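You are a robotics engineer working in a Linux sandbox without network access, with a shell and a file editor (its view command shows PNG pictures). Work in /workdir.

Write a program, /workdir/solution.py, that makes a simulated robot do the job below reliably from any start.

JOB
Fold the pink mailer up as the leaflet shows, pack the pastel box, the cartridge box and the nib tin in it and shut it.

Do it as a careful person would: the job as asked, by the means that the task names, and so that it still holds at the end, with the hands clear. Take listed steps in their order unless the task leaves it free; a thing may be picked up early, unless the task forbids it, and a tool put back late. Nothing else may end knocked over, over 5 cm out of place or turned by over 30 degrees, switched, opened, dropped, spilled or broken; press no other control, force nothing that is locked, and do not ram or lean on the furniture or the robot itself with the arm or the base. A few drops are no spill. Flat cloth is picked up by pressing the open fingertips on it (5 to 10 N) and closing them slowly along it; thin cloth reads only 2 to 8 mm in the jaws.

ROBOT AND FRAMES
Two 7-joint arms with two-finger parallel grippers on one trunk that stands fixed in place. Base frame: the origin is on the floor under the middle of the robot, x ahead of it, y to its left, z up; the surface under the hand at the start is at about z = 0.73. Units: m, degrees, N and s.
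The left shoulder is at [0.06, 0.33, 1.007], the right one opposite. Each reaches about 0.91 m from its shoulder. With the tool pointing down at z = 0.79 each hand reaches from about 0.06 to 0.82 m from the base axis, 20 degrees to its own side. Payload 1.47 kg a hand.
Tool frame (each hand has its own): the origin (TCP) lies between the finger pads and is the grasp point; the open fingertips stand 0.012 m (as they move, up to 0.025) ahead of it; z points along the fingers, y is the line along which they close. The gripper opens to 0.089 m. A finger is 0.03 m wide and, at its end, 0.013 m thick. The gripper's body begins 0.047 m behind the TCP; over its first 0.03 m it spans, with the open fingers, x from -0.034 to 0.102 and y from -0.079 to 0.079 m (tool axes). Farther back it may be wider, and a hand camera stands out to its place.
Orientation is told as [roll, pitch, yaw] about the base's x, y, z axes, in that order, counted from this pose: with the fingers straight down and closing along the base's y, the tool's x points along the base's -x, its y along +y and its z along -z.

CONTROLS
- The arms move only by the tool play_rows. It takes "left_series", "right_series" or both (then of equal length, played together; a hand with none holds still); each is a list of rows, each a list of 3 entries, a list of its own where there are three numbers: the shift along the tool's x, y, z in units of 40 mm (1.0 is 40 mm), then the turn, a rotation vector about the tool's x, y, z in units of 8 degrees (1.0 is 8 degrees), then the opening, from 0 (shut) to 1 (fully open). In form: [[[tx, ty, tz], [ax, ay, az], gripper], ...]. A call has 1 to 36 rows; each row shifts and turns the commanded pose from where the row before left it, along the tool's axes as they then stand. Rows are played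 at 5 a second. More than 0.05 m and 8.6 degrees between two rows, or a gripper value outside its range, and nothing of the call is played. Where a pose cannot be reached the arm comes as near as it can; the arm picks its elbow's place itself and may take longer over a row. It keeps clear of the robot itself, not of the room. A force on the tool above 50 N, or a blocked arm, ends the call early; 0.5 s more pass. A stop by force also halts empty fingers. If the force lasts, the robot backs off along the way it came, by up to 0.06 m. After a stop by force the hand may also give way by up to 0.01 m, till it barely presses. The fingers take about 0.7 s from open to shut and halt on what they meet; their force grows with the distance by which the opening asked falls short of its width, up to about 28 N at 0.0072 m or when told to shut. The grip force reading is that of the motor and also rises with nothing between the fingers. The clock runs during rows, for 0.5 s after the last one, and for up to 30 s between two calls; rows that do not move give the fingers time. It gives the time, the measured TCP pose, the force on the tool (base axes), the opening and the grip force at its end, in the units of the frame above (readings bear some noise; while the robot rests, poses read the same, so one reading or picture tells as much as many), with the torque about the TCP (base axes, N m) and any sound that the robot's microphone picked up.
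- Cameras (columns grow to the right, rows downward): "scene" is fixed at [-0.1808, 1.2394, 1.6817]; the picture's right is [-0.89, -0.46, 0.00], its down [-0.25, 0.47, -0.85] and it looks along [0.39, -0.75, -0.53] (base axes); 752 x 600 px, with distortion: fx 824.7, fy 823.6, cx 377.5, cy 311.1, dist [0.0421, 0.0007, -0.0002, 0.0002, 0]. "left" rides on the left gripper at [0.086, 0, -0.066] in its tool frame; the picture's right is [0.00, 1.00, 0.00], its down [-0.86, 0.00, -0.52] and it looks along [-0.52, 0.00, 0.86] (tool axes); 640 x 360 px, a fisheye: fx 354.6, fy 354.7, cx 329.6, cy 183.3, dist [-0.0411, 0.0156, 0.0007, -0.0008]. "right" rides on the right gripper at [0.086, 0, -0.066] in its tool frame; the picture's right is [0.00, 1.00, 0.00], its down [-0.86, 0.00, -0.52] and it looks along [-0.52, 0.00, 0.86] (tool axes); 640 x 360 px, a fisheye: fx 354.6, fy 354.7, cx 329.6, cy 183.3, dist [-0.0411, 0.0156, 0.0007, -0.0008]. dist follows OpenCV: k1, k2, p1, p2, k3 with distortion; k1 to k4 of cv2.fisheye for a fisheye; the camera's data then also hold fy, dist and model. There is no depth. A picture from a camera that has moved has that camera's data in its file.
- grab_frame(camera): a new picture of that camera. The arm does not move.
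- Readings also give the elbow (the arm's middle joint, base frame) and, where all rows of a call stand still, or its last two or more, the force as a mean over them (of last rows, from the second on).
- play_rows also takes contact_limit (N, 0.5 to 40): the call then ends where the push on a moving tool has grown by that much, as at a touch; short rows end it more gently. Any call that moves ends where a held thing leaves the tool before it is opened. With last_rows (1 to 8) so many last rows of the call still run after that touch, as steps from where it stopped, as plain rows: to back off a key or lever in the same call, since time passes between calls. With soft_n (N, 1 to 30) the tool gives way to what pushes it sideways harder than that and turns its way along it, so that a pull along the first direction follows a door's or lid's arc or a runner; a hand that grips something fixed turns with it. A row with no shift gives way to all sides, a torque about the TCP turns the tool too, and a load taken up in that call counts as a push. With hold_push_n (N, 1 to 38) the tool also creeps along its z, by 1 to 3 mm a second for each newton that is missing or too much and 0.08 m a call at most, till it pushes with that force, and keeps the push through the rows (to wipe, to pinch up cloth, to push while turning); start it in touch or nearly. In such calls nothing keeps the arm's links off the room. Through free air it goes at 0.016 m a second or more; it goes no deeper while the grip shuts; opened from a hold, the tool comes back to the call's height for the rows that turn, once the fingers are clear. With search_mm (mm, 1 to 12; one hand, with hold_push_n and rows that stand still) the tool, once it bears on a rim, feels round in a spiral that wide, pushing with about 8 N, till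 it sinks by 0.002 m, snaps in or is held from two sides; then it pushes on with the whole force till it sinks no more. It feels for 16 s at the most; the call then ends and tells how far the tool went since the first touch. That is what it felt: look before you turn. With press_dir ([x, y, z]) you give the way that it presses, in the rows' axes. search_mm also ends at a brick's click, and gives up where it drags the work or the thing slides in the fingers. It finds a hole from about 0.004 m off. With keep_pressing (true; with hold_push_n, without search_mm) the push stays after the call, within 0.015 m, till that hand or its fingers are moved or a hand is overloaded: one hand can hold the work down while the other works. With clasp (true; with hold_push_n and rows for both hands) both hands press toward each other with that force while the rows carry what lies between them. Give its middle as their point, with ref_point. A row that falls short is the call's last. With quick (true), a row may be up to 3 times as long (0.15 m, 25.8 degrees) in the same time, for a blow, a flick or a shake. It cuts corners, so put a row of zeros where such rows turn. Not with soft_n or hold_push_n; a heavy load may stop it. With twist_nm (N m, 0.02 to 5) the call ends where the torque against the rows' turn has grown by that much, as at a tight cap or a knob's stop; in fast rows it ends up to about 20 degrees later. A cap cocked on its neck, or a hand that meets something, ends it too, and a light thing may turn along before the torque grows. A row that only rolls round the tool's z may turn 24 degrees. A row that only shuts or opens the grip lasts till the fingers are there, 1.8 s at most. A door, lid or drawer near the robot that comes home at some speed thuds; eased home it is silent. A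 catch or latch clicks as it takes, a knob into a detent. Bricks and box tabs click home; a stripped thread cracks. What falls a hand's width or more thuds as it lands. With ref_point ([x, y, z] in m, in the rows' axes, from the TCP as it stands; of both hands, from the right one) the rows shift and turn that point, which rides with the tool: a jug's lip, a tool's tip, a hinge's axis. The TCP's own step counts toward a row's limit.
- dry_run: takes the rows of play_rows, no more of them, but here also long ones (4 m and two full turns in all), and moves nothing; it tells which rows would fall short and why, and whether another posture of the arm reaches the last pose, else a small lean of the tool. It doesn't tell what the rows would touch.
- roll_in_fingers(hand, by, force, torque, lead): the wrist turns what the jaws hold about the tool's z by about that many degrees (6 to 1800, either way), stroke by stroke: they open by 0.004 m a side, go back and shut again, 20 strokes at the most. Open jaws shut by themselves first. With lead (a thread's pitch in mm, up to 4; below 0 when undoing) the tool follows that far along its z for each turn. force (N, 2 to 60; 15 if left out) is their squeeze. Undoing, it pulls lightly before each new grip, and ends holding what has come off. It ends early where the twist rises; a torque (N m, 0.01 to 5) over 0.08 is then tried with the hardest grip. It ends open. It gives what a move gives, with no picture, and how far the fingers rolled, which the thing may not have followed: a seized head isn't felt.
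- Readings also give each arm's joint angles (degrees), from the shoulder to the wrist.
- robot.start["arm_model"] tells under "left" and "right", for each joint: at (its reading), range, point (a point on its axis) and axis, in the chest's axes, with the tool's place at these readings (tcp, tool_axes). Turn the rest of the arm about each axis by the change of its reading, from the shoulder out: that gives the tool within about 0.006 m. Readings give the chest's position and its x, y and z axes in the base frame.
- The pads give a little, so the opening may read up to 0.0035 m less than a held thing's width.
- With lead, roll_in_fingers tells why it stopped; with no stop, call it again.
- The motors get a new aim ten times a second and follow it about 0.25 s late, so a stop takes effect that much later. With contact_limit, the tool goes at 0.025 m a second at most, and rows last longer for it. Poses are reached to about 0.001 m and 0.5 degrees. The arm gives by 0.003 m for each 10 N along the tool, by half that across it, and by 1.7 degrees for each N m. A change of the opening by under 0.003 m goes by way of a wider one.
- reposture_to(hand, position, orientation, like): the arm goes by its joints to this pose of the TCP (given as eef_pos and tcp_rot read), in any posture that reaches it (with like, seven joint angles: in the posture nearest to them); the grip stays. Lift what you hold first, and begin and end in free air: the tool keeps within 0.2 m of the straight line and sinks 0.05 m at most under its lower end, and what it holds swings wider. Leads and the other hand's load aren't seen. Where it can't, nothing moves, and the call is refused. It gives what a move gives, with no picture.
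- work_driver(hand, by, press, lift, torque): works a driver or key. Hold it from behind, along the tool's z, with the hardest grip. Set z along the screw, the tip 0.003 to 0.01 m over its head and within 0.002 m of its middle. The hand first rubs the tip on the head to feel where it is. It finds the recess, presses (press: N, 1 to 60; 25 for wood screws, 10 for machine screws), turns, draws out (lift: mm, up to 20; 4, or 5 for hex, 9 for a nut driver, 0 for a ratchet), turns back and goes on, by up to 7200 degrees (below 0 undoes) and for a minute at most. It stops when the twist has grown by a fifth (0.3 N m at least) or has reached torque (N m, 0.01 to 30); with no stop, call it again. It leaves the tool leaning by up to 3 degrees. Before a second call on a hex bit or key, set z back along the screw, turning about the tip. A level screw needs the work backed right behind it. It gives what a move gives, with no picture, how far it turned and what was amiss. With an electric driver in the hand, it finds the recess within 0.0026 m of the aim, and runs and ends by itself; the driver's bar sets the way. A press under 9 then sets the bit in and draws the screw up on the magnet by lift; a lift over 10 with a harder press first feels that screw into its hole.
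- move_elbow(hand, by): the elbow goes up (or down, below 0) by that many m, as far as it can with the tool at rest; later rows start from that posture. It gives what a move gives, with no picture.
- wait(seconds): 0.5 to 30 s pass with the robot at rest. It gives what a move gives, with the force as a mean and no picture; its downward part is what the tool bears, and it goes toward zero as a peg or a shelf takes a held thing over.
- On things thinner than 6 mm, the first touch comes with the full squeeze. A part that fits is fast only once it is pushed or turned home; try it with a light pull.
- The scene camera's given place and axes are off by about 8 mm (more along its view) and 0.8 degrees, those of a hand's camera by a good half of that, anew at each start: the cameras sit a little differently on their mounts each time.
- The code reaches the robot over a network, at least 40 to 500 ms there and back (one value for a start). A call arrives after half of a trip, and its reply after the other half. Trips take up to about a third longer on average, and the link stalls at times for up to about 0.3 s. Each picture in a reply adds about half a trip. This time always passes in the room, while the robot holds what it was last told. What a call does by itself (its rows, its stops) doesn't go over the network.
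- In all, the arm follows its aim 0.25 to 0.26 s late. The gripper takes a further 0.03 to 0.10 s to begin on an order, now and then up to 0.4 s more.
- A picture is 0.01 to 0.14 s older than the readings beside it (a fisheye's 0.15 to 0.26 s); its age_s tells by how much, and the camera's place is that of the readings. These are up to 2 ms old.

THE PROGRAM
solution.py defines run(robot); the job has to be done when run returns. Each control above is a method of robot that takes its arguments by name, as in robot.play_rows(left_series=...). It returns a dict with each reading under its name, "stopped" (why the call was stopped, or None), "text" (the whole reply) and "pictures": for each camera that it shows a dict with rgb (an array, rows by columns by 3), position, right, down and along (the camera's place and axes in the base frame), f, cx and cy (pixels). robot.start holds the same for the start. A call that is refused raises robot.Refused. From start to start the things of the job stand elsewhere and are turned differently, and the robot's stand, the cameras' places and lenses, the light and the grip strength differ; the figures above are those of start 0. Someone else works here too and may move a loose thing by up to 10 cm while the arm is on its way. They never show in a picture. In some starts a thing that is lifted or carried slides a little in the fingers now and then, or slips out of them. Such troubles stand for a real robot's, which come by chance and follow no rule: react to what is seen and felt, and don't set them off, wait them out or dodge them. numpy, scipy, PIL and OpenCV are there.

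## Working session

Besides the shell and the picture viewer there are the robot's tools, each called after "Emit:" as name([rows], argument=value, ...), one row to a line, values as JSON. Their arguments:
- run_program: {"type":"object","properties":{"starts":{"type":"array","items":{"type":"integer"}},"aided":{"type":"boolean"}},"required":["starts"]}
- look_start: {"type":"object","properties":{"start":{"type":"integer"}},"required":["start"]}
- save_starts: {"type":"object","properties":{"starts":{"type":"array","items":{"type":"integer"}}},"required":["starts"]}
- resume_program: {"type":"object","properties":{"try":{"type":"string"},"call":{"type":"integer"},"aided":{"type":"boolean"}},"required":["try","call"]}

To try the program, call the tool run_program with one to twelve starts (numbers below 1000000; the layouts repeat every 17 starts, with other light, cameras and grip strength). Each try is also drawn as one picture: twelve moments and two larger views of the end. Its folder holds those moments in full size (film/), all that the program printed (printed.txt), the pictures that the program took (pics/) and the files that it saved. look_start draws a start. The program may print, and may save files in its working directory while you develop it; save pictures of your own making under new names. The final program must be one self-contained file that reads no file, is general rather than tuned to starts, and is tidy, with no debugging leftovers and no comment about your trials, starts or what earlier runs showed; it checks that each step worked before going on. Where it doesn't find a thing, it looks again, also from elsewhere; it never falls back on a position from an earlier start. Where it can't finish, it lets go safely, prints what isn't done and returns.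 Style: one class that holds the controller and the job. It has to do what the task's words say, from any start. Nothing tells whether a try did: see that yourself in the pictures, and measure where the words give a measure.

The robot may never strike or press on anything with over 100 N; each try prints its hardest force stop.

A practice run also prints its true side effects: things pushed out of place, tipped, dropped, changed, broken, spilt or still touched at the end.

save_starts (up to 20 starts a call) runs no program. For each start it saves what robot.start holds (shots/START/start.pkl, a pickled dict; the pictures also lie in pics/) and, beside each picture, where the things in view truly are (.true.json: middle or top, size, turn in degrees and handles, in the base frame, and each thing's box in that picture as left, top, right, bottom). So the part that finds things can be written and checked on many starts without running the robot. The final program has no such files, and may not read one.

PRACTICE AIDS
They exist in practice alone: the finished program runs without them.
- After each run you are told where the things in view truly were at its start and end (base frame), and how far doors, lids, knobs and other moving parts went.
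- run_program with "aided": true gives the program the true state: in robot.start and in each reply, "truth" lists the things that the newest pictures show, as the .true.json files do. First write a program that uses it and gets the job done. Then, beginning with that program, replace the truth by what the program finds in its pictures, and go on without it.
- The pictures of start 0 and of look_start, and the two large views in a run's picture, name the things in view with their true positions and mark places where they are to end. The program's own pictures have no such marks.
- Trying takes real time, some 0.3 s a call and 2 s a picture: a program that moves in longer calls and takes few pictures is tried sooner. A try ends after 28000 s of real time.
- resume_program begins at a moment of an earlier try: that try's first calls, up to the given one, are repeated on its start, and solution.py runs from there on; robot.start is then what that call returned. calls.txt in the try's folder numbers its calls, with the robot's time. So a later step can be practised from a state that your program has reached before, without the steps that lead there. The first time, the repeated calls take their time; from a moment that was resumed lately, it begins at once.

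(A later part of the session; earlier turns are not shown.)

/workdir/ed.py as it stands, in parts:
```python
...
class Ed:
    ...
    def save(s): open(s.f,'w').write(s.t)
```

View /workdir/m.png

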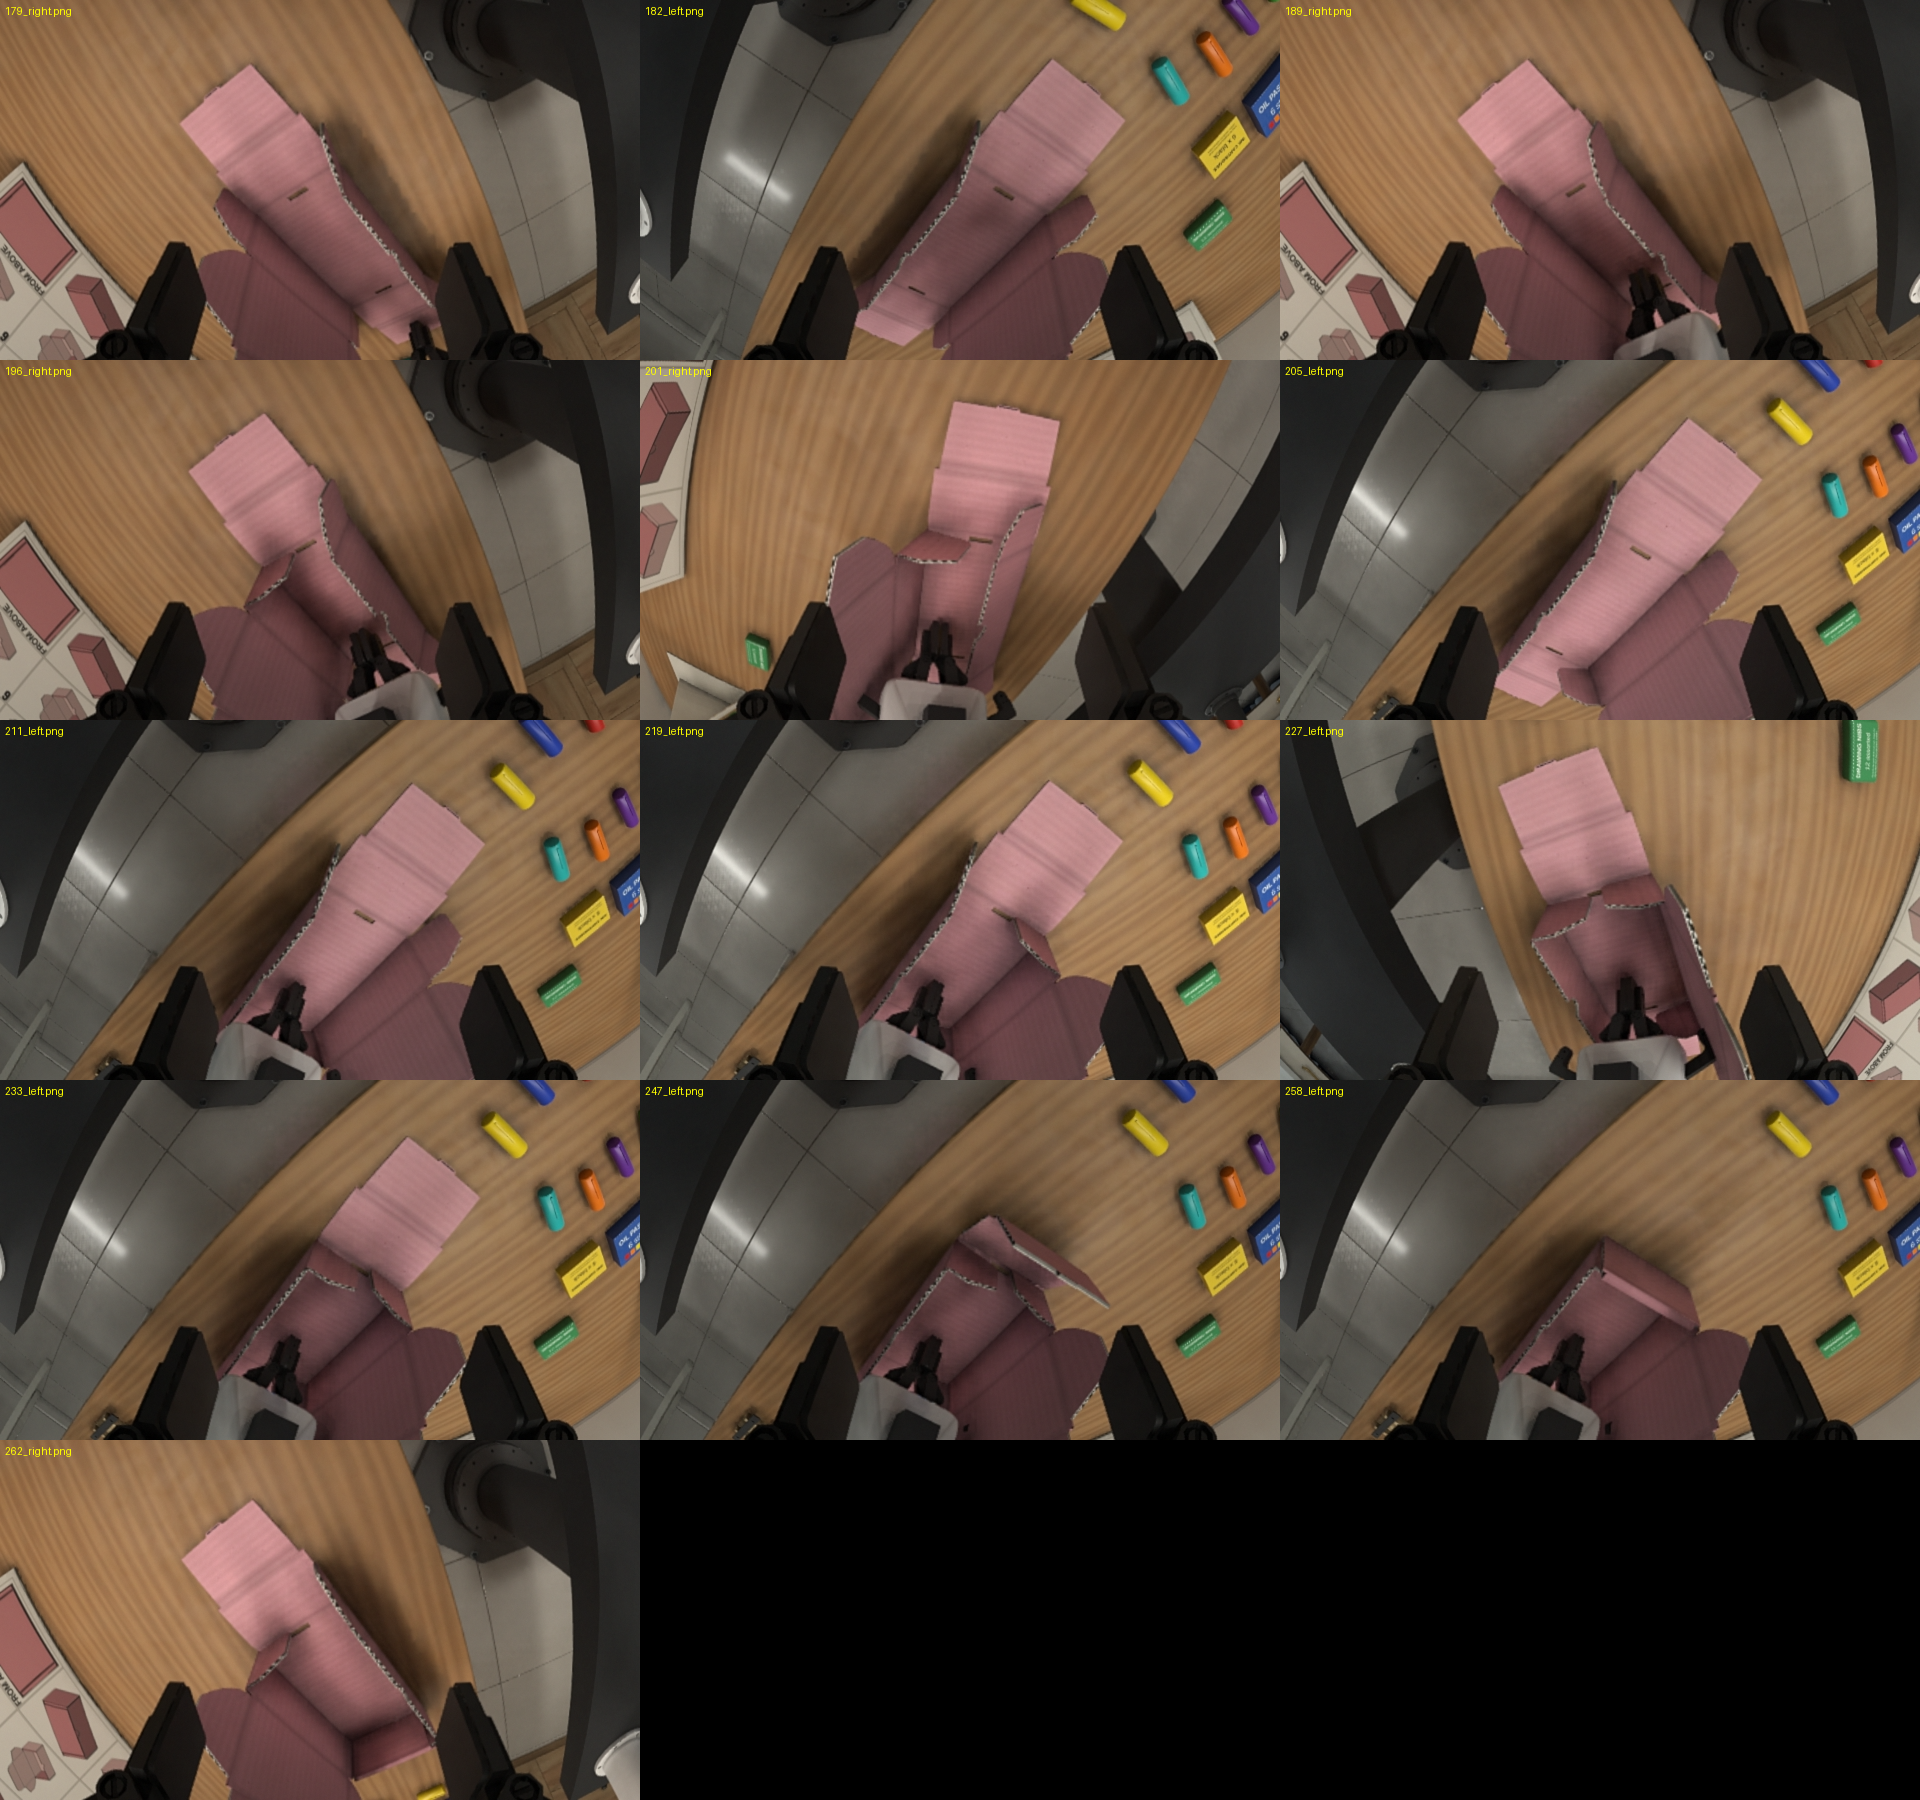

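```bash
cd /workdir && sed -n 145,168p runs/161_start337/calls.txt; cat dev.py | head -90; sed -n 441,475p job.py; sed -n 1023,1060p job.py; python - <<'E'
from PIL import Image, ImageDraw
fs=['179_right','189_right','196_right','201_right']
im=Image.new('RGB',(1600,1400))
for i,f in enumerate(fs):
    a=Image.open(f'runs/161_start337/pics/{f}.png').convert('RGB').crop((160,80,480,360)).resize((800,700),Image.LANCZOS);ImageDraw.Draw(a).text((5,5),f,fill='yellow');im.paste(a,((i%2)*800,(i//2)*700))
im.save('m.png')
E
```

```text
145 372.7 s reposture_to
146 375.1 s play_rows
147 375.2 s grab_frame
148 377.8 s play_rows
149 380.2 s play_rows
150 380.3 s grab_frame
151 382.7 s play_rows
152 385.9 s play_rows
153 386.9 s play_rows
154 387.9 s play_rows
155 390.0 s play_rows
156 390.1 s grab_frame
157 394.4 s play_rows
158 398.1 s play_rows
159 404.6 s wait
160 407.1 s play_rows
161 410.1 s play_rows
162 410.2 s grab_frame
163 413.1 s play_rows
164 417.4 s play_rows
165 419.6 s play_rows
166 422.2 s play_rows
167 422.3 s grab_frame
168 424.7 s play_rows
import os,sys,pickle,time,traceback
from job import *
np.set_printoptions(precision=1,suppress=True,linewidth=200)
PIV={'front wall':(0,-49),'back wall':(0,49),'right outer wall':(88,0),'left outer wall':(-88,0)}
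FLATPIV={'lid':((0,104),['back wall']),'tuck':((0,198.5),['back wall','lid']),'right inner wall':((150,0),['right outer wall']),'left inner wall':((-150,0),['left outer wall'])}
def plain(v):
    if isinstance(v,dict): return {k:plain(x) for k,x in v.items()}
    if isinstance(v,list): return [plain(x) for x in v]
    return tuple(v) if isinstance(v,Frame) else v
def pack_state(v):
    if isinstance(v,dict): return {k:pack_state(x) for k,x in v.items()}
    return ['@',type(v).__name__,*v] if isinstance(v,(Frame,Pose)) else v
def unpack_state(v):
    if isinstance(v,dict): return {k:unpack_state(x) for k,x in v.items()}
    return {'Frame':Frame,'Pose':Pose}[v[1]](*v[2:]) if isinstance(v,list) and v and isinstance(v[0],str) and v[0]=='@' else v
def pl(b): return np.r_[b.origin[:2],azimuth(b.axes[:,0])]
def ab(k): return ''.join(w[0] for w in k.split()) if 'wing' not in k else k[0]+'wi'
def tidy(T): return {t['name'].replace('pink mailer ','').replace('lid wing','wing').replace('tuck flap','tuck'):t for t in T}
def true_box(t):
    m=t.get('pink mailer')
    if not m: return None
    A=[(0,0)];Bp=[m['centre'][:2]]
    for k,v in PIV.items():
        if k in t: A.append(v); Bp.append(t[k]['pivot'][:2])
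    for k,(v,pre) in FLATPIV.items():
        if k in t and all(p in t and abs(t[p]['now'])<4 for p in pre): A.append(v); Bp.append(t[k]['pivot'][:2])
    A=np.array(A,float); Bp=1000*np.array(Bp); a=A-A.mean(0); b=Bp-Bp.mean(0)
    y0=np.radians(m['yaw']); W=2*60**2
    yaw=np.degrees(np.arctan2((a[:,0]*b[:,1]-a[:,1]*b[:,0]).sum()+W*np.sin(y0),(a*b).sum()+W*np.cos(y0)))
    return Frame(vec(*(Bp.mean(0)-turn(UP,yaw)[:2,:2]@A.mean(0)),730),turn(UP,yaw))
JOBLINES=sys._getframe().f_lineno-24
def caller():
    f=sys._getframe(2); n=[]
    while f and len(n)<3:
        if f.f_code.co_name not in ('send','move','run','attempt','<module>','<listcomp>','<genexpr>','go','locate','snap','picture') and ('job' in f.f_code.co_filename or 'solution' in f.f_code.co_filename and f.f_lineno<JOBLINES): n.append('%s:%d'%(f.f_code.co_name,f.f_lineno))
        f=f.f_back
    return '<'.join(n[:2])
class Spy:
    def __init__(s,robot): s.r=robot; s.n=0; s.start=robot.start; s.Refused=robot.Refused; s.last=None
    def __getattr__(s,k):
        def call(**kw):
            s.n+=1; s.last=getattr(s.r,k)(**kw); return s.last
        return call
class Dev(MailerJob):
    OVERRIDE=False; FINE=False
    def __init__(s,robot):
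        if 'left_eef_pos' not in robot.start: robot.start=robot.wait(seconds=0.5)
        super().__init__(Spy(robot)); s.stage=0; s.truth={}; s.looks=[]; s.wall=time.time()
        best=None
        for f in (os.listdir('/workdir/aims') if s.reply['time']>0 else []):
            if not f.startswith('k'): continue
            v=np.array(f[1:-4].split('_'),float)
            d=np.abs(v[1:]-s.key()[1:]).max()+abs(v[0]-s.key()[0])*0.3
            if d<3 and (best is None or d<best[0]): best=(d,f)
        if best and s.reply['time']>0:
            s.__dict__.update(unpack_state(pickle.load(open('/workdir/aims/'+best[1],'rb')))); s.robot.n=s.calls; print('restored %.1f'%best[0],s.stage)
    def key(s): return np.r_[s.reply['time'],[1000*v for h in HANDS for v in s.reply[h+'_eef_pos']]]
    def say(s,*a): print(*a,file=open('log.txt','a'))
    def mark(s,tag):
        s.reply=s.robot.wait(seconds=0.5); s.calls=s.robot.n
        pickle.dump(pack_state({k:v for k,v in s.__dict__.items() if k not in('robot','reply','looks','wall','debug','room')}),open('/workdir/aims/k'+'_'.join('%.1f'%v for v in s.key())+'.pkl','wb'))
        s.say('MARK',tag,'call',s.robot.n,'t',s.reply['time'],'wall %.0f'%(time.time()-s.wall))
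    def log(s,h,trouble=None):
        notes=' '.join(l for l in s.reply['text'].split('\n') if l and not l.startswith(('time','left_','right_','chest','left joints','right joints','stops so far')))
        c=caller()
        if trouble or 'sound' in notes or 'click' in notes or 'heard' in notes: s.say('! ',s.robot.n,h,c,notes[:200])
        m=s.measured(h); a=s.aim[h]; F=s.box or s.table
        s.say(f'  {s.robot.n} {h[0]} t={s.reply["time"]:.0f} {c} tip={(tip(m)-F.origin)@F.axes} err={(m.p-a.p)@F.axes} F={s.force(h)@F.axes} gap={m.gap:.1f} q={[round(v) for v in s.reply[h+"_joint angles"]]} el={1000*s.reply[h+"_elbow"][2]:.0f} oF={s.force(OTHER[h])@F.axes}')
    def send(s,h,path,**kw):
        if s.FINE and 'shut_lid' in caller() and 'fly' not in caller() and len(path)>4:
            for k in range(0,len(path),4):
                t=super().send(h,path[k:k+4],**kw); s.log(h,t)
                if t:
                    s.reply['text']=re.sub(r'row (\d+)',lambda m:'row %d'%(int(m[1])+k),s.reply['text']); return t
                if 'shut_lid' in caller() and tip(s.aim[h])[2]<730+125: s.peek('lid',('right',))
            return t
        t=super().send(h,path,**kw); s.log(h,t); return t
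    def home(s,h,p): super().home(h,p); s.log(h,s.reply['stopped'])
    def picture(s,h):
        p=super().picture(h); s.truth=tidy(s.robot.last.get('truth',[]))
        s.looks.append(dict(n=s.robot.n,hand=h,box=s.box,folds=dict(s.folds),mount=s.mount,wood=dict(s.wood),truth=s.truth,by=caller(),things=dict(s.things)))
        pickle.dump(plain(s.looks),open('looks.pkl','wb')); return p
    def peek(s,tag,cams=('scene',)):
        t={}
        for c in cams: t.update(tidy(s.robot.grab_frame(camera=c).get('truth',[])))
        b=true_box(t); m=t.get('pink mailer',{})
        for k,pan in (('back wall','lid'),):
            if k not in t and pan in t and b: v=(1000*vec(*t[pan]['pivot'])-b.origin)@b.axes; t[k]={'now':np.degrees(np.arctan2(v[2]-1.3,v[1]-49))}
        l='PEEK %d %s %s tilt %s '%(s.robot.n,tag,b and pl(b),m.get('tilt'))+' '.join('%s=%.0f'%(ab(k),t[k]['now']) for k in PANELS if abs(t.get(k,{}).get('now',0))>2)
        s.say(l)
    def land(self, hand, pose, sink):
        """The poses that set the fingers down gently and push them in by sink, without a sideways thrust."""
        back = heading(azimuth(SHOULDER[hand] - pose.p))
        return [shifted(pose, 5 * UP, 8), shifted(pose, -2 * UP, 2), shifted(pose, (0.3 * back - UP) * sink, 2.5)]

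    def hold(self, hand, pose, height, push=28):
        """Pins the card to the table with the shut fingers."""
        self.fly(hand, shifted(pose, -100 * pose.R[:, 2]), height)
        self.busy.add(hand)
        self.move(hand, shifted(pose, -20 * pose.R[:, 2], 20), *self.land(hand, pose, 5), rest=1)
        for tries in range(6):
            felt = self.force(hand)
            if tries > 1 and abs(felt[2] - push) < 5:
                break
            more = vec(felt[0] / 4, felt[1] / 4, (felt[2] - push) / 3)
            self.move(hand, shifted(self.aim[hand], np.clip(more, -6, 6), 2.5), rest=1)

    def dwell(self, seconds):
        """A crease takes its set only if it is held for a while."""
        self.reply = self.robot.wait(seconds=seconds)

    def press(self, hand, toward, newtons, give=0.4, most=12):
        """Moves on toward something till it pushes back with this force; tells whether it does."""
        for _ in range(6):
            missing = newtons + self.force(hand) @ toward
            if abs(missing) < np.clip(0.2 * newtons, 1, 3):
                return True
            more = np.clip(missing * give, -3, min(3, most))
            most -= more
            if abs(more) < 0.2 or self.move(hand, shifted(self.aim[hand], toward * more, 1.5), rest=2):
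                break
        return False

    # Seeing

    def half(self, hand):
        """The mailer's frame, mirrored so that +x is this hand's side."""
        return Frame(self.box.origin, self.box.axes @ np.diag([SIDE[hand], 1, 1]))

    def meet_edge(self, hand, pose, outward, newtons, height, on_table=True):
        """Brings a finger down beside a flat flap and leans it on the flap's edge; gives the aim's offset."""
        beside = shifted(pose, 8 * outward)
        self.fly(hand, shifted(beside, 20 * UP), height)
        self.move(hand, *self.land(hand, beside, 1), rest=2)
        self.move(hand, shifted(self.aim[hand], -6 * outward, 4), shifted(self.aim[hand], -11 * outward, 2), rest=2)
        for _ in range(5):
            felt = self.force(hand)
            rise = np.clip((felt[2] - 2.5) / 6, -1, 1) * on_table
            advance = np.clip((newtons - felt @ outward) / 1.8, -3, 5)
            if abs(rise) < 0.35 and abs(advance) < 0.8:
                break
            self.move(hand, shifted(self.aim[hand], rise * UP - advance * outward, 2), rest=2)
        return (self.aim[hand].p - pose.p) @ outward, (self.aim[hand].p - pose.p)[2]

    def pin_floor(self, hand, x=46, y=-4, lean=(15, -5), gap=4):
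        self.hold(hand, stance(self.half(hand), (x, y, CARD), 0, lean, gap, (15, 0)), 110)

    def let_go(self, hand):
        """Takes a pinning finger off the card and the hand out of the way."""
        pose = self.measured(hand)._replace(gap=self.aim[hand].gap)
        self.move(hand, shifted(pose, 3 * UP, 4), shifted(pose, -100 * pose.R[:, 2]))
        self.busy.discard(hand)

    def raise_front(self, hand):
        hinge = inner(self.half(hand), 30, -49, -90)

        def pad(angle, depth, length=55):
            lean = np.interp(angle, (20, 70), (8, 3))
            x, _, z = on_flap(angle, length, depth)
            return stance(hinge, (x, 0, z), 90, (lean, 0), OPEN, (OPEN / 2, 0), 14)
        short, _ = self.meet_edge(hand, pad(0, 6), hinge.axes[:, 0], 5, 100, False)
        self.move(hand, *(pad(angle, 7, 55 + short) for angle in (3, 8, 15, 23, 32)), pad(45, 7, 55 + short / 2),
                  pad(58, 7), pad(70, 8), pad(80, 10), *(pad(angle, 11) for angle in range(90, 151, 10)),
```

View /workdir/m.png

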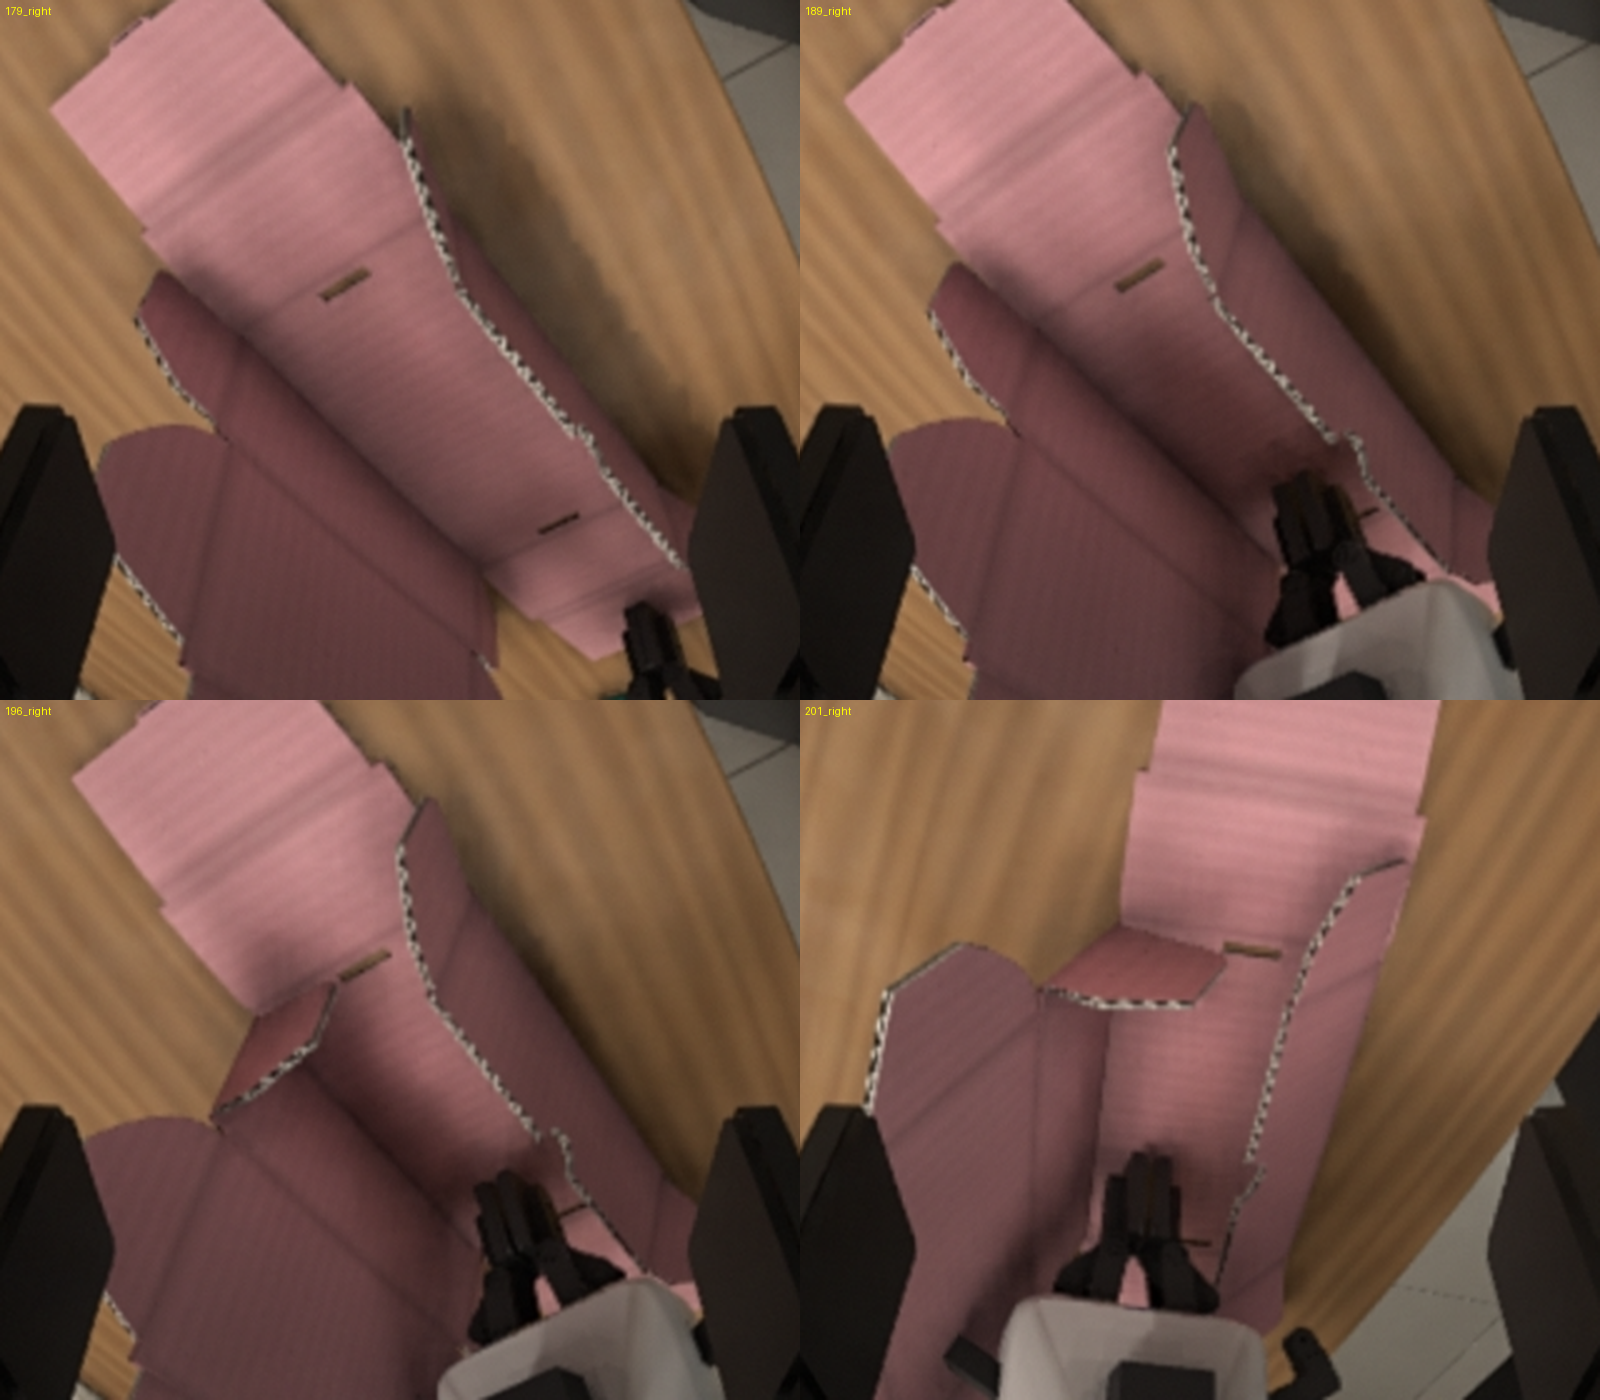

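```bash
cd /workdir && sed -n 90,140p dev.py | cut -c1-260; grep -n -i "fold_ears\|fold_front_ear\|MARK\|LOC" runs/160_start320/log.txt | cut -c1-260 | head -50
```

```text
        s.say(l)
    def fit(s,sittings,*a,**kw):
        q=super().fit(sittings,*a,**kw); t=true_box(s.truth)
        e=np.r_[(s.box.origin-t.origin)@t.axes[:,:2],wrap(pl(s.box)[2]-pl(t)[2])] if t else None
        ang=' '.join('%s=%s/%s'%(ab(k),'%.0f'%s.folds[k] if k in s.folds else '','%.0f'%s.truth[k]['now'] if k in s.truth else '') for k in PANELS if k in s.folds or abs(s.truth.get(k,{}).get('now',0))>2)
        s.say('SEE',s.robot.n,sittings[-1][1][-1].hand[0],caller(),pl(s.box),'err',e,'q=%.2f/%.1f'%q,ang)
        return q
    def locate(s,h,*a,**kw):
        try: super().locate(h,*a,**kw)
        except RuntimeError:
            if not(s.OVERRIDE and s.truth): raise
            s.say('!  LOST')
        t=true_box(s.truth)
        if s.OVERRIDE and t:
            if np.linalg.norm(s.box.origin-t.origin)>4 or abs(wrap(pl(s.box)[2]-pl(t)[2]))>2.5: s.say('!  OVERRIDE'); s.box=t
            for k,v in s.truth.items():
                if k in s.folds and abs(s.folds[k]-v['now'])>18: s.say('!  FOLD',k,round(s.folds[k]),v['now']); s.folds[k]=v['now']
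    def set_down(s,h,frame,size,grip,*a):
        t=tidy(s.robot.grab_frame(camera=h).get('truth',[])) if s.truth else {}
        for k in THINGS:
            if THINGS[k]==size and k in t:
                m=s.measured(h); want=s.grip_pose(frame,size,grip,size[1]-12)
                s.say('INHAND',s.robot.n,k,'off',((1000*vec(*t[k]['centre'])-m.p)@m.R-(point(frame,0,0,size[2]/2)-want.p)@want.R),'yaw',round(wrap(2*(t[k]['yaw']-azimuth(frame.axes[:,0])))/2),'tilt',t[k]['tilt'])
        super().set_down(h,frame,size,grip,*a)
    def find_thing(s,pictures,name,*a):
        f=super().find_thing(pictures,name,*a); t=s.truth.get(name)
        if 'packed_at' in caller() and s.truth: s.say('ALL',*['%s %s yaw %.0f tilt %s;'%(k[:3],(1000*vec(*s.truth[k]['centre'])-s.box.origin)@s.box.axes,wrap(2*(s.truth[k]['yaw']-pl(s.box)[2]-90))/2,s.truth[k]['tilt']) for k in THINGS if k in s.truth and np.li
        s.say('THING',s.robot.n,name,caller(),f and pl(f),'%.2f'%s.debug,t and (t['centre'],t['yaw'],t['tilt'])); return f
    def push_blank(s,*a):
        super().push_blank(*a); s.say('PUSH',a,pl(s.box))
    def go(s,until=99):
        S=s.steps()
        try:
            while s.stage<min(until,len(S)):
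                _,f,*a=S[s.stage]; f(*a); s.stage+=1; s.mark('after %s %s'%(f.__name__,a))
            s.peek('end',('scene','right')); print('DONE',s.stage)
        except Exception as e:
            s.say('! ',traceback.format_exc()); print('FAILED',S[s.stage][0],repr(e)[:200]); s.robot.grab_frame(camera='scene'); s.withdraw()
83:MARK after prepare [] call 88 t 179.3 wall 208
111:MARK after fold_front [] call 116 t 261.2 wall 293
142:MARK after fold_back [] call 147 t 358.3 wall 417
148:SEE 153 r fold_ears:1377 [479.  -80.5 -90. ] err None q=0.92/0.3 fw=81/ bw=87/ l=0/ rfe=-19/ rbe=-8/ lfe=-12/ lbe=-18/
150:  155 r t=376 fold_back_ear:1110<fold_ears:1378 tip=[70.4 28.8 24. ] err=[ 0.4 -1.2  0. ] F=[ 1.3 -1.   0.7] gap=0.0 q=[-9, 19, 30, 134, 129, 8, -20] el=1269 oF=[-4.7 -6.  23.7]
151:  157 r t=385 fold_back_ear:1112<fold_ears:1378 tip=[154.9   0.1  58.3] err=[ 0.8  0.1 -1.7] F=[ 0.2  0.1 -0.2] gap=0.0 q=[-21, 2, 31, 150, 101, 19, 4] el=1294 oF=[-4.2 -5.1 22.2]
155:SEE 161 r fold_ears:1378 [479.8 -81.2 -89.9] err None q=0.90/0.3 fw=73/ bw=79/ l=2/ rfe=-2/ rbe=85/ lfe=-10/ lbe=-18/
157:  163 r t=400 fold_front_ear:1122<fold_ears:1379 tip=[ 61.1 -45.3  21.9] err=[ 0.1 -0.8 -0. ] F=[ 1.3 -1.8 -1.3] gap=11.5 q=[-2, 13, 28, 139, -12, 30, 125] el=1283 oF=[-2.6 -2.9 21. ]
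158:  164 r t=402 fold_front_ear:1124<fold_ears:1379 tip=[136.3 -39.3  22.5] err=[1.3 0.7 0.5] F=[ 0.2  0.2 -0.2] gap=37.9 q=[-9, 9, 25, 144, -8, 28, 112] el=1288 oF=[-2.7 -3.  20.3]
160:SEE 166 r fold_ears:1379 [483.6 -81.5 -89.6] err None q=0.92/0.3 fw=82/ bw=80/ l=1/ rfe=94/ rbe=84/ lfe=-18/ lbe=-18/
161:  167 l t=407 let_go:1045<fold_ears:1381 tip=[-59.6 -15.  102.1] err=[-1.7  0.5  0.3] F=[ 0.1 -0.3 -0.3] gap=3.6 q=[31, 13, 8, 126, 14, 28, 117] el=1280 oF=[-1.1  0.5  0.7]
163:SEE 169 l fold_ears:1382 [480.8 -81.  -89.1] err None q=0.93/0.2 fw=76/ bw=79/ l=1/ rfe=93/ rbe=82/ lfe=-2/ lbe=-22/
164:MARK after fold_ears ['right'] call 170 t 411.0 wall 474
170:SEE 176 l fold_ears:1377 [481.7 -80.7 -89.1] err None q=0.94/0.2 fw=77/ bw=78/ l=2/ rfe=98/ rbe=85/ lfe=0/ lbe=-21/
172:  178 l t=428 fold_back_ear:1110<fold_ears:1378 tip=[-70.7  28.3  25.2] err=[-0.7 -1.6  1.2] F=[-1.1  0.2  0.9] gap=0.0 q=[-10, 48, 60, 130, 55, -36, 56] el=1181 oF=[ 0.7 -8.1 25.5]
173:  180 l t=437 fold_back_ear:1112<fold_ears:1378 tip=[-154.5   -0.5   61. ] err=[-0.4 -0.5  1. ] F=[-0.3  0.9  0.1] gap=0.0 q=[-35, 37, 75, 148, 52, -31, 59] el=1237 oF=[ 1.4 -5.8 25. ]
176:SEE 183 l fold_ears:1378 [482.3 -80.7 -88.9] err None q=0.93/0.2 fw=77/ bw=77/ l=2/ rfe=98/ rbe=85/ lfe=0/ lbe=86/
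178:  185 l t=453 fold_front_ear:1122<fold_ears:1379 tip=[-61.3 -45.8  22.2] err=[-0.3 -1.3  0.3] F=[-2.5 -2.4 -0. ] gap=11.2 q=[6, 32, 39, 117, -30, 41, 154] el=1236 oF=[ 1.  -1.6 22.3]
179:  186 l t=455 fold_front_ear:1124<fold_ears:1379 tip=[-136.5  -40.3   23.3] err=[-1.4 -0.2  1.3] F=[-0.9  0.1 -0.3] gap=38.0 q=[-6, 24, 41, 128, -27, 37, 147] el=1258 oF=[ 0.7 -2.2 23.2]
181:SEE 188 l fold_ears:1379 [486.5 -81.5 -90.2] err None q=0.93/0.3 fw=81/ bw=78/ l=1/ rfe=94/ rbe=85/ lfe=94/ lbe=83/
182:MARK after fold_ears ['left'] call 189 t 459.0 wall 529
217:MARK after fold_side ['left'] call 222 t 533.5 wall 620
249:MARK after fold_side ['right'] call 253 t 602.9 wall 702
284:MARK after fold_lid_flaps [] call 288 t 699.6 wall 792
341:MARK after pack [] call 345 t 807.8 wall 921
363:MARK after shut [] call 365 t 848.0 wall 973
```

```bash
cd /workdir && sed -n 1,280p job.py
```

```text
import re
from collections import namedtuple
from contextlib import suppress
from itertools import product

import cv2
import numpy as np
from scipy import ndimage
from scipy.optimize import minimize
from scipy.spatial.transform import Rotation

Pose = namedtuple('Pose', 'p R gap step', defaults=(25,))
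Frame = namedtuple('Frame', 'origin axes')
Picture = namedtuple('Picture', 'hand lens camera tint kind blush')

HANDS = ('left', 'right')
OTHER = {'left': 'right', 'right': 'left'}
SIDE = {'left': -1, 'right': 1}
SHOULDER = {'left': np.array([60., 330., 0.]), 'right': np.array([60., -330., 0.])}
UP = np.array([0., 0., 1.])
TOOL_DOWN = np.diag([-1., 1., -1.])
OPEN = 88.8
CARD = 2.6
LID_LEAN = 6

THINGS = {'pastel box': (78, 50, 18), 'cartridge box': (58, 40, 17), 'nib tin': (60, 36, 17)}

# The flat blank in mm: x to its right side, y toward its lid, from the middle of its floor.
# Each panel has its parent and its outline, which runs anticlockwise and begins with the crease.
PANELS = {
    'floor': (None, [(-88, -49), (88, -49), (88, 49), (-88, 49)]),
    'front wall': ('floor', [(85, -49), (-85, -49), (-85, -104), (-10, -104), (-7, -97), (0, -94), (7, -97), (10, -104),
                             (85, -104)]),
    'back wall': ('floor', [(-85, 49), (85, 49), (85, 104), (-85, 104)]),
    'lid': ('back wall', [(-77.3, 104), (77.3, 104), (77.3, 198.5), (-77.3, 198.5)]),
    'tuck': ('lid', [(-73, 198.5), (73, 198.5), (73, 228), (70.5, 238), (63, 245.5), (53, 248), (-53, 248), (-63, 245.5),
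                     (-70.5, 238), (-73, 228)]),
    'right front ear': ('front wall', [(85, -51.5), (85, -102), (106, -100.5), (130, -85), (130, -56), (126, -52)]),
    'right back ear': ('back wall', [(85, 102), (85, 51.5), (126, 52), (130, 56), (130, 85), (106, 100.5)]),
    'right outer wall': ('floor', [(88, 50), (88, -50), (143, -50), (143, 50)]),
    'right wall top': ('right outer wall', [(143, 46.5), (143, -46.5), (150, -46.5), (150, 46.5)]),
    'right inner wall': ('right wall top', [(150, 46.5), (150, -46.5), (203.5, -43), (203.5, -10), (205.5, -9), (205.5, 9),
                                            (203.5, 10), (203.5, 43)]),
    'right wing': ('lid', [(77.3, 192), (77.3, 107), (92, 110), (107, 124), (123.5, 148), (123.5, 177)])}
PANELS.update({name.replace('right', 'left'):
               (parent.replace('right', 'left'), [(-x, y) for x, y in ring[1::-1] + ring[:1:-1]])
               for name, (parent, ring) in PANELS.items() if 'right' in name})
HALF_OUTLINE = [(85, -104), (85, -102), (106, -100.5), (130, -85), (130, -51), (143, -50), (150, -46.5), (203.5, -43),
                (203.5, 43), (150, 46.5), (143, 50), (130, 51), (130, 85), (106, 100.5), (85, 103), (77.3, 107),
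                (92, 110), (107, 124), (123.5, 148), (123.5, 177), (77.3, 192), (73, 198.5), (73, 228), (67, 242),
                (53, 248)]
OUTLINE = np.array(HALF_OUTLINE + [(-x, y) for x, y in HALF_OUTLINE[::-1]])
# Where a finger can push the blank: x, y, the middle heading of the push and how far it may stray from that.
PINS = [(145, 57.3, 225, 45), (145, -57.3, 135, 45), (112, 108, 182, 42), (92.3, 198.8, 216, 36), (183, 51.5, 266, 10),
        (183, -51.5, 94, 10), (45, -110.8, 90, 10), (30, 254.8, 270, 10), (218.5, 28, 180, 10), (218.5, -28, 180, 10)]
BALANCE = 49j
GYRATION = 122
CELL = 4
MAP_CORNER = 100 - 800j
MAP_SHAPE = (250, 400)
MAP = MAP_CORNER + CELL * (np.arange(MAP_SHAPE[0])[:, None] + 0.5 + 1j * (np.arange(MAP_SHAPE[1]) + 0.5))


def require(condition, trouble):
    if not condition:
        raise RuntimeError(trouble)


def vec(*values):
    return np.array(values, float)


def cos(angle):
    return np.cos(np.radians(angle))


def sin(angle):
    return np.sin(np.radians(angle))


def heading(angle):
    return vec(cos(angle), sin(angle), 0)


def azimuth(v):
    return np.degrees(np.arctan2(v[1], v[0]))


def wrap(angle):
    return (angle + 180) % 360 - 180


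def flat(v):
    """A point or direction as a complex number in the table's plane."""
    return complex(v[0], v[1])


def turn(axis, angle):
    return Rotation.from_rotvec(np.asarray(axis, float) * angle, degrees=True).as_matrix()


def rotvec(R):
    return Rotation.from_matrix(R).as_rotvec(degrees=True)


def ahead(gap):
    """How far the fingertips stand ahead of the TCP at this opening."""
    return np.sqrt(55 ** 2 - (gap / 2 - 8.9) ** 2) - 29.85


def tip(pose):
    return pose.p + pose.R[:, 2] * ahead(pose.gap)


def shifted(pose, by, step=25):
    return Pose(pose.p + by, pose.R, pose.gap, step)


def point(frame, *local):
    return frame.origin + frame.axes @ vec(*local)


def inner(frame, x, y, angle):
    """A frame that stands at (x, y) of another, turned by the angle."""
    return Frame(point(frame, x, y, 0), frame.axes @ turn(UP, angle))


def stance(frame, spot, camera, lean=(0, 0), gap=0, part=(0, 0), step=25):
    """The pose that puts a part of the fingertips (an offset from their middle) on a spot of the frame.

    camera is the heading of the camera's side, lean how far the wrist leans toward the frame's x and y.
    """
    side, up = frame.axes @ heading(camera), frame.axes[:, 2]
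    tilt = turn(np.cross(up, frame.axes @ vec(*lean, 0)), 1)
    R = tilt @ np.stack([side, np.cross(side, up), -up], 1)
    return Pose(point(frame, *spot) - tilt @ frame.axes @ vec(*part, 0) - R[:, 2] * ahead(gap), R, gap, step)


def swung(pose, hinge, angle, step=25):
    """The pose carried round a crease: the frame's y axis, turning from its x toward its z."""
    spin, pivot = turn(np.cross(hinge.axes[:, 0], hinge.axes[:, 2]), angle), point(hinge, 0, 0, CARD / 2)
    return Pose(pivot + spin @ (pose.p - pivot), spin @ pose.R, pose.gap, step)


def on_flap(angle, length, depth):
    """Where an upright finger's inner edge stands to hold a flap at this angle, reaching so deep past its end."""
    reach = (length * cos(angle), length * sin(angle) - depth) if angle < 90 else \
        ((length - depth) * cos(angle), (length - depth) * sin(angle))
    return reach[0] + CARD / 2 * sin(angle), 0, reach[1] + CARD / 2 * (1 - cos(angle))


def along_outline(corners, spacing):
    """Evenly spaced points round a polygon, as complex numbers."""
    ring = np.r_[corners, corners[:1]] @ (1, 1j)
    run = np.r_[0, np.cumsum(abs(np.diff(ring)))]
    return np.interp(np.arange(0, run[-1], spacing), run, ring)


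def footprint(frame, outline, margin=0):
    """The cells of the map that an outline in this frame covers, or comes within the margin of."""
    cells = (flat(frame.origin) + flat(frame.axes[:, 0]) * (outline @ (1, 1j)) - MAP_CORNER) / CELL
    mask = cv2.fillPoly(np.zeros(MAP_SHAPE, np.uint8), [np.c_[cells.imag, cells.real].astype(np.int32)], 1)
    return distances(mask > 0) <= margin


def sample_map(chart, spots):
    cells = (np.asarray(spots) - MAP_CORNER) / CELL
    return chart[np.clip(cells.real.astype(int), 0, MAP_SHAPE[0] - 1), np.clip(cells.imag.astype(int), 0, MAP_SHAPE[1] - 1)]


def distances(mask):
    return CELL * ndimage.distance_transform_edt(~mask)


def base_of(name):
    return vec((1, 1), (1, -1), (-1, -1), (-1, 1)) * THINGS[name][:2] / 2


def edge_marks(spacing):
    """Points along all panels' edges: each one's panel, its place and the edge's direction."""
    marks = []
    for number, (_, ring) in enumerate(PANELS.values()):
        for a, b in zip(ring, ring[1:] + ring[:1]):
            edge = vec(*b, 0) - vec(*a, 0)
            count = max(1, round(np.linalg.norm(edge) / spacing))
            marks += [(number, vec(*a, 0) + edge * (k + 0.5) / count, edge / np.linalg.norm(edge)) for k in range(count)]
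    return [np.array(column) for column in zip(*marks)]


MARK_PANEL, MARK_PLACE, MARK_WAY = edge_marks(5)


def panel_frames(box, folds):
    """The origins and axes that carry the flat panels to their places, for these angles of the creases."""
    frames = {None: Frame(point(box, 0, 0, CARD / 2), box.axes)}
    for name, (parent, ring) in PANELS.items():
        start, crease = vec(*ring[0], 0), vec(*ring[1], 0) - vec(*ring[0], 0)
        frames[name] = frames[parent]
        if folds.get(name):
            spin = turn(crease / np.linalg.norm(crease), folds[name])
            frames[name] = Frame(point(frames[parent], *(start - spin @ start)), frames[parent].axes @ spin)
    return Frame(*(np.array(column[1:]) for column in zip(*frames.values())))


def project(picture, mount, points):
    """The pixels of points in a hand's fisheye, whose mount is off by this shift and turn."""
    f, fy, cx, cy, dist = picture.lens
    seen = ((points - picture.camera.origin) @ picture.camera.axes - mount[:3]) @ turn(mount[3:], 1)
    radius = np.hypot(seen[..., 0], seen[..., 1]) + 1e-9
    angle = np.arctan2(radius, seen[..., 2])
    angle *= np.polyval([*dist[::-1], 1], np.minimum(angle, 1.4) ** 2)
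    return seen[..., :2] * (angle / radius)[..., None] * (f, fy) + (cx, cy)


def mark_pixels(picture, mount, frames, ahead_by=0):
    """Where the edge marks show, each on the face turned to the camera, and which face that is."""
    facing = np.sign(((picture.camera.origin - frames.origin) * frames.axes[:, :, 2]).sum(1))[MARK_PANEL]
    places = MARK_PLACE + ahead_by * MARK_WAY + np.outer(facing, UP * CARD / 2)
    return project(picture, mount, frames.origin[MARK_PANEL] + np.einsum('nij,nj->ni', frames.axes[MARK_PANEL], places)), facing


def silhouette(picture, pixels):
    mask = np.zeros(picture.kind.shape, np.uint8)
    for number in range(len(PANELS)):
        cv2.fillPoly(mask, [np.round(8 * pixels[MARK_PANEL == number]).astype(np.int32)], 1, shift=3)
    return mask


def sample(image, pixels, order=0):
    return ndimage.map_coordinates(image, [pixels[..., 1], pixels[..., 0]], order=order)


def match_edges(picture, mount, frames, reach):
    """Pairs marks on the mailer's silhouette with steps from pink to wood: gives the marks, normals and pixels."""
    pixels, facing = mark_pixels(picture, mount, frames)
    way = mark_pixels(picture, mount, frames, 1)[0] - pixels
    normals = way[:, ::-1] * (-1, 1) * (facing / np.linalg.norm(way, axis=1))[:, None]
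    mask = silhouette(picture, pixels)
    marks = np.flatnonzero(sum(sample(mask, pixels + k * normals) for k in (2.5, 4, 6)) == 0)
    offsets = np.arange(-reach - 6, reach + 7)
    lines = pixels[marks, None] + offsets[:, None] * normals[marks, None]
    kind, blush = sample(picture.kind, lines), sample(picture.blush, lines, 1)
    slope = np.maximum(0, np.roll(blush, 1, 1) - np.roll(blush, -1, 1))
    step = (np.roll(kind, 3, 1) > 0) & (np.roll(kind, -5, 1) < 0) & (abs(offsets) <= reach)
    merit = step * slope * (1 - 0.5 * (offsets / reach) ** 2)
    around = slope ** 2 * (abs(offsets - offsets[merit.argmax(1), None]) <= 2)
    found = merit.max(1, initial=0) > 0
    marks, shift = marks[found], around[found] @ offsets / around[found].sum(1)
    return marks, normals[marks], pixels[marks] + shift[:, None] * normals[marks]


def coloured(picture, name, glare):
    """The pixels that have a thing's colour; with glare, also the whitish ones that adjoin them."""
    red, blue, light = np.moveaxis(picture.tint, -1, 0)
    mask = {'pastel box': (blue > 0.45) & (red < -0.26) & (light > -1.2),
            'cartridge box': (red > -0.33) & ((blue < -0.28) | (red < -0.11) & (blue < 0.2) & (light > 0.3)) & (red < 0.05),
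            'nib tin': (red < -0.44) & (blue < 0.27) & (light > -1)}[name]
    if glare:
        mask = ndimage.binary_dilation(mask, iterations=30, mask=(red < -0.09) & (light > -0.4))
    return cv2.morphologyEx(mask.astype(np.uint8), cv2.MORPH_CLOSE, np.ones((5, 5), np.uint8))


def pushes():
    """Each push of the blank: the finger's spot, its way in, the push's direction and the blank's turn per mm."""
    found = []
    for x, y, middle, spread in PINS:
        for angle in np.linspace(middle - spread, middle + spread, 2 * (spread // 10) + 1):
            push = np.array([complex(x, y), complex(cos(middle), sin(middle)), complex(cos(angle), sin(angle))])
            found += [push, -push.conj()]
    spot, inward, direction = np.array(found).T
    return spot, inward, direction, ((spot - BALANCE).conj() * direction).imag / GYRATION ** 2


def pushed(middle, yaw, direction, curve, length):
    """Where a push leaves the blank's middle of balance, and its yaw in radians."""
    swing = curve * length
    return middle + direction * np.exp(1j * (yaw + swing / 2)) * length * np.sinc(swing / 2 / np.pi), yaw + swing


class MailerJob:
```

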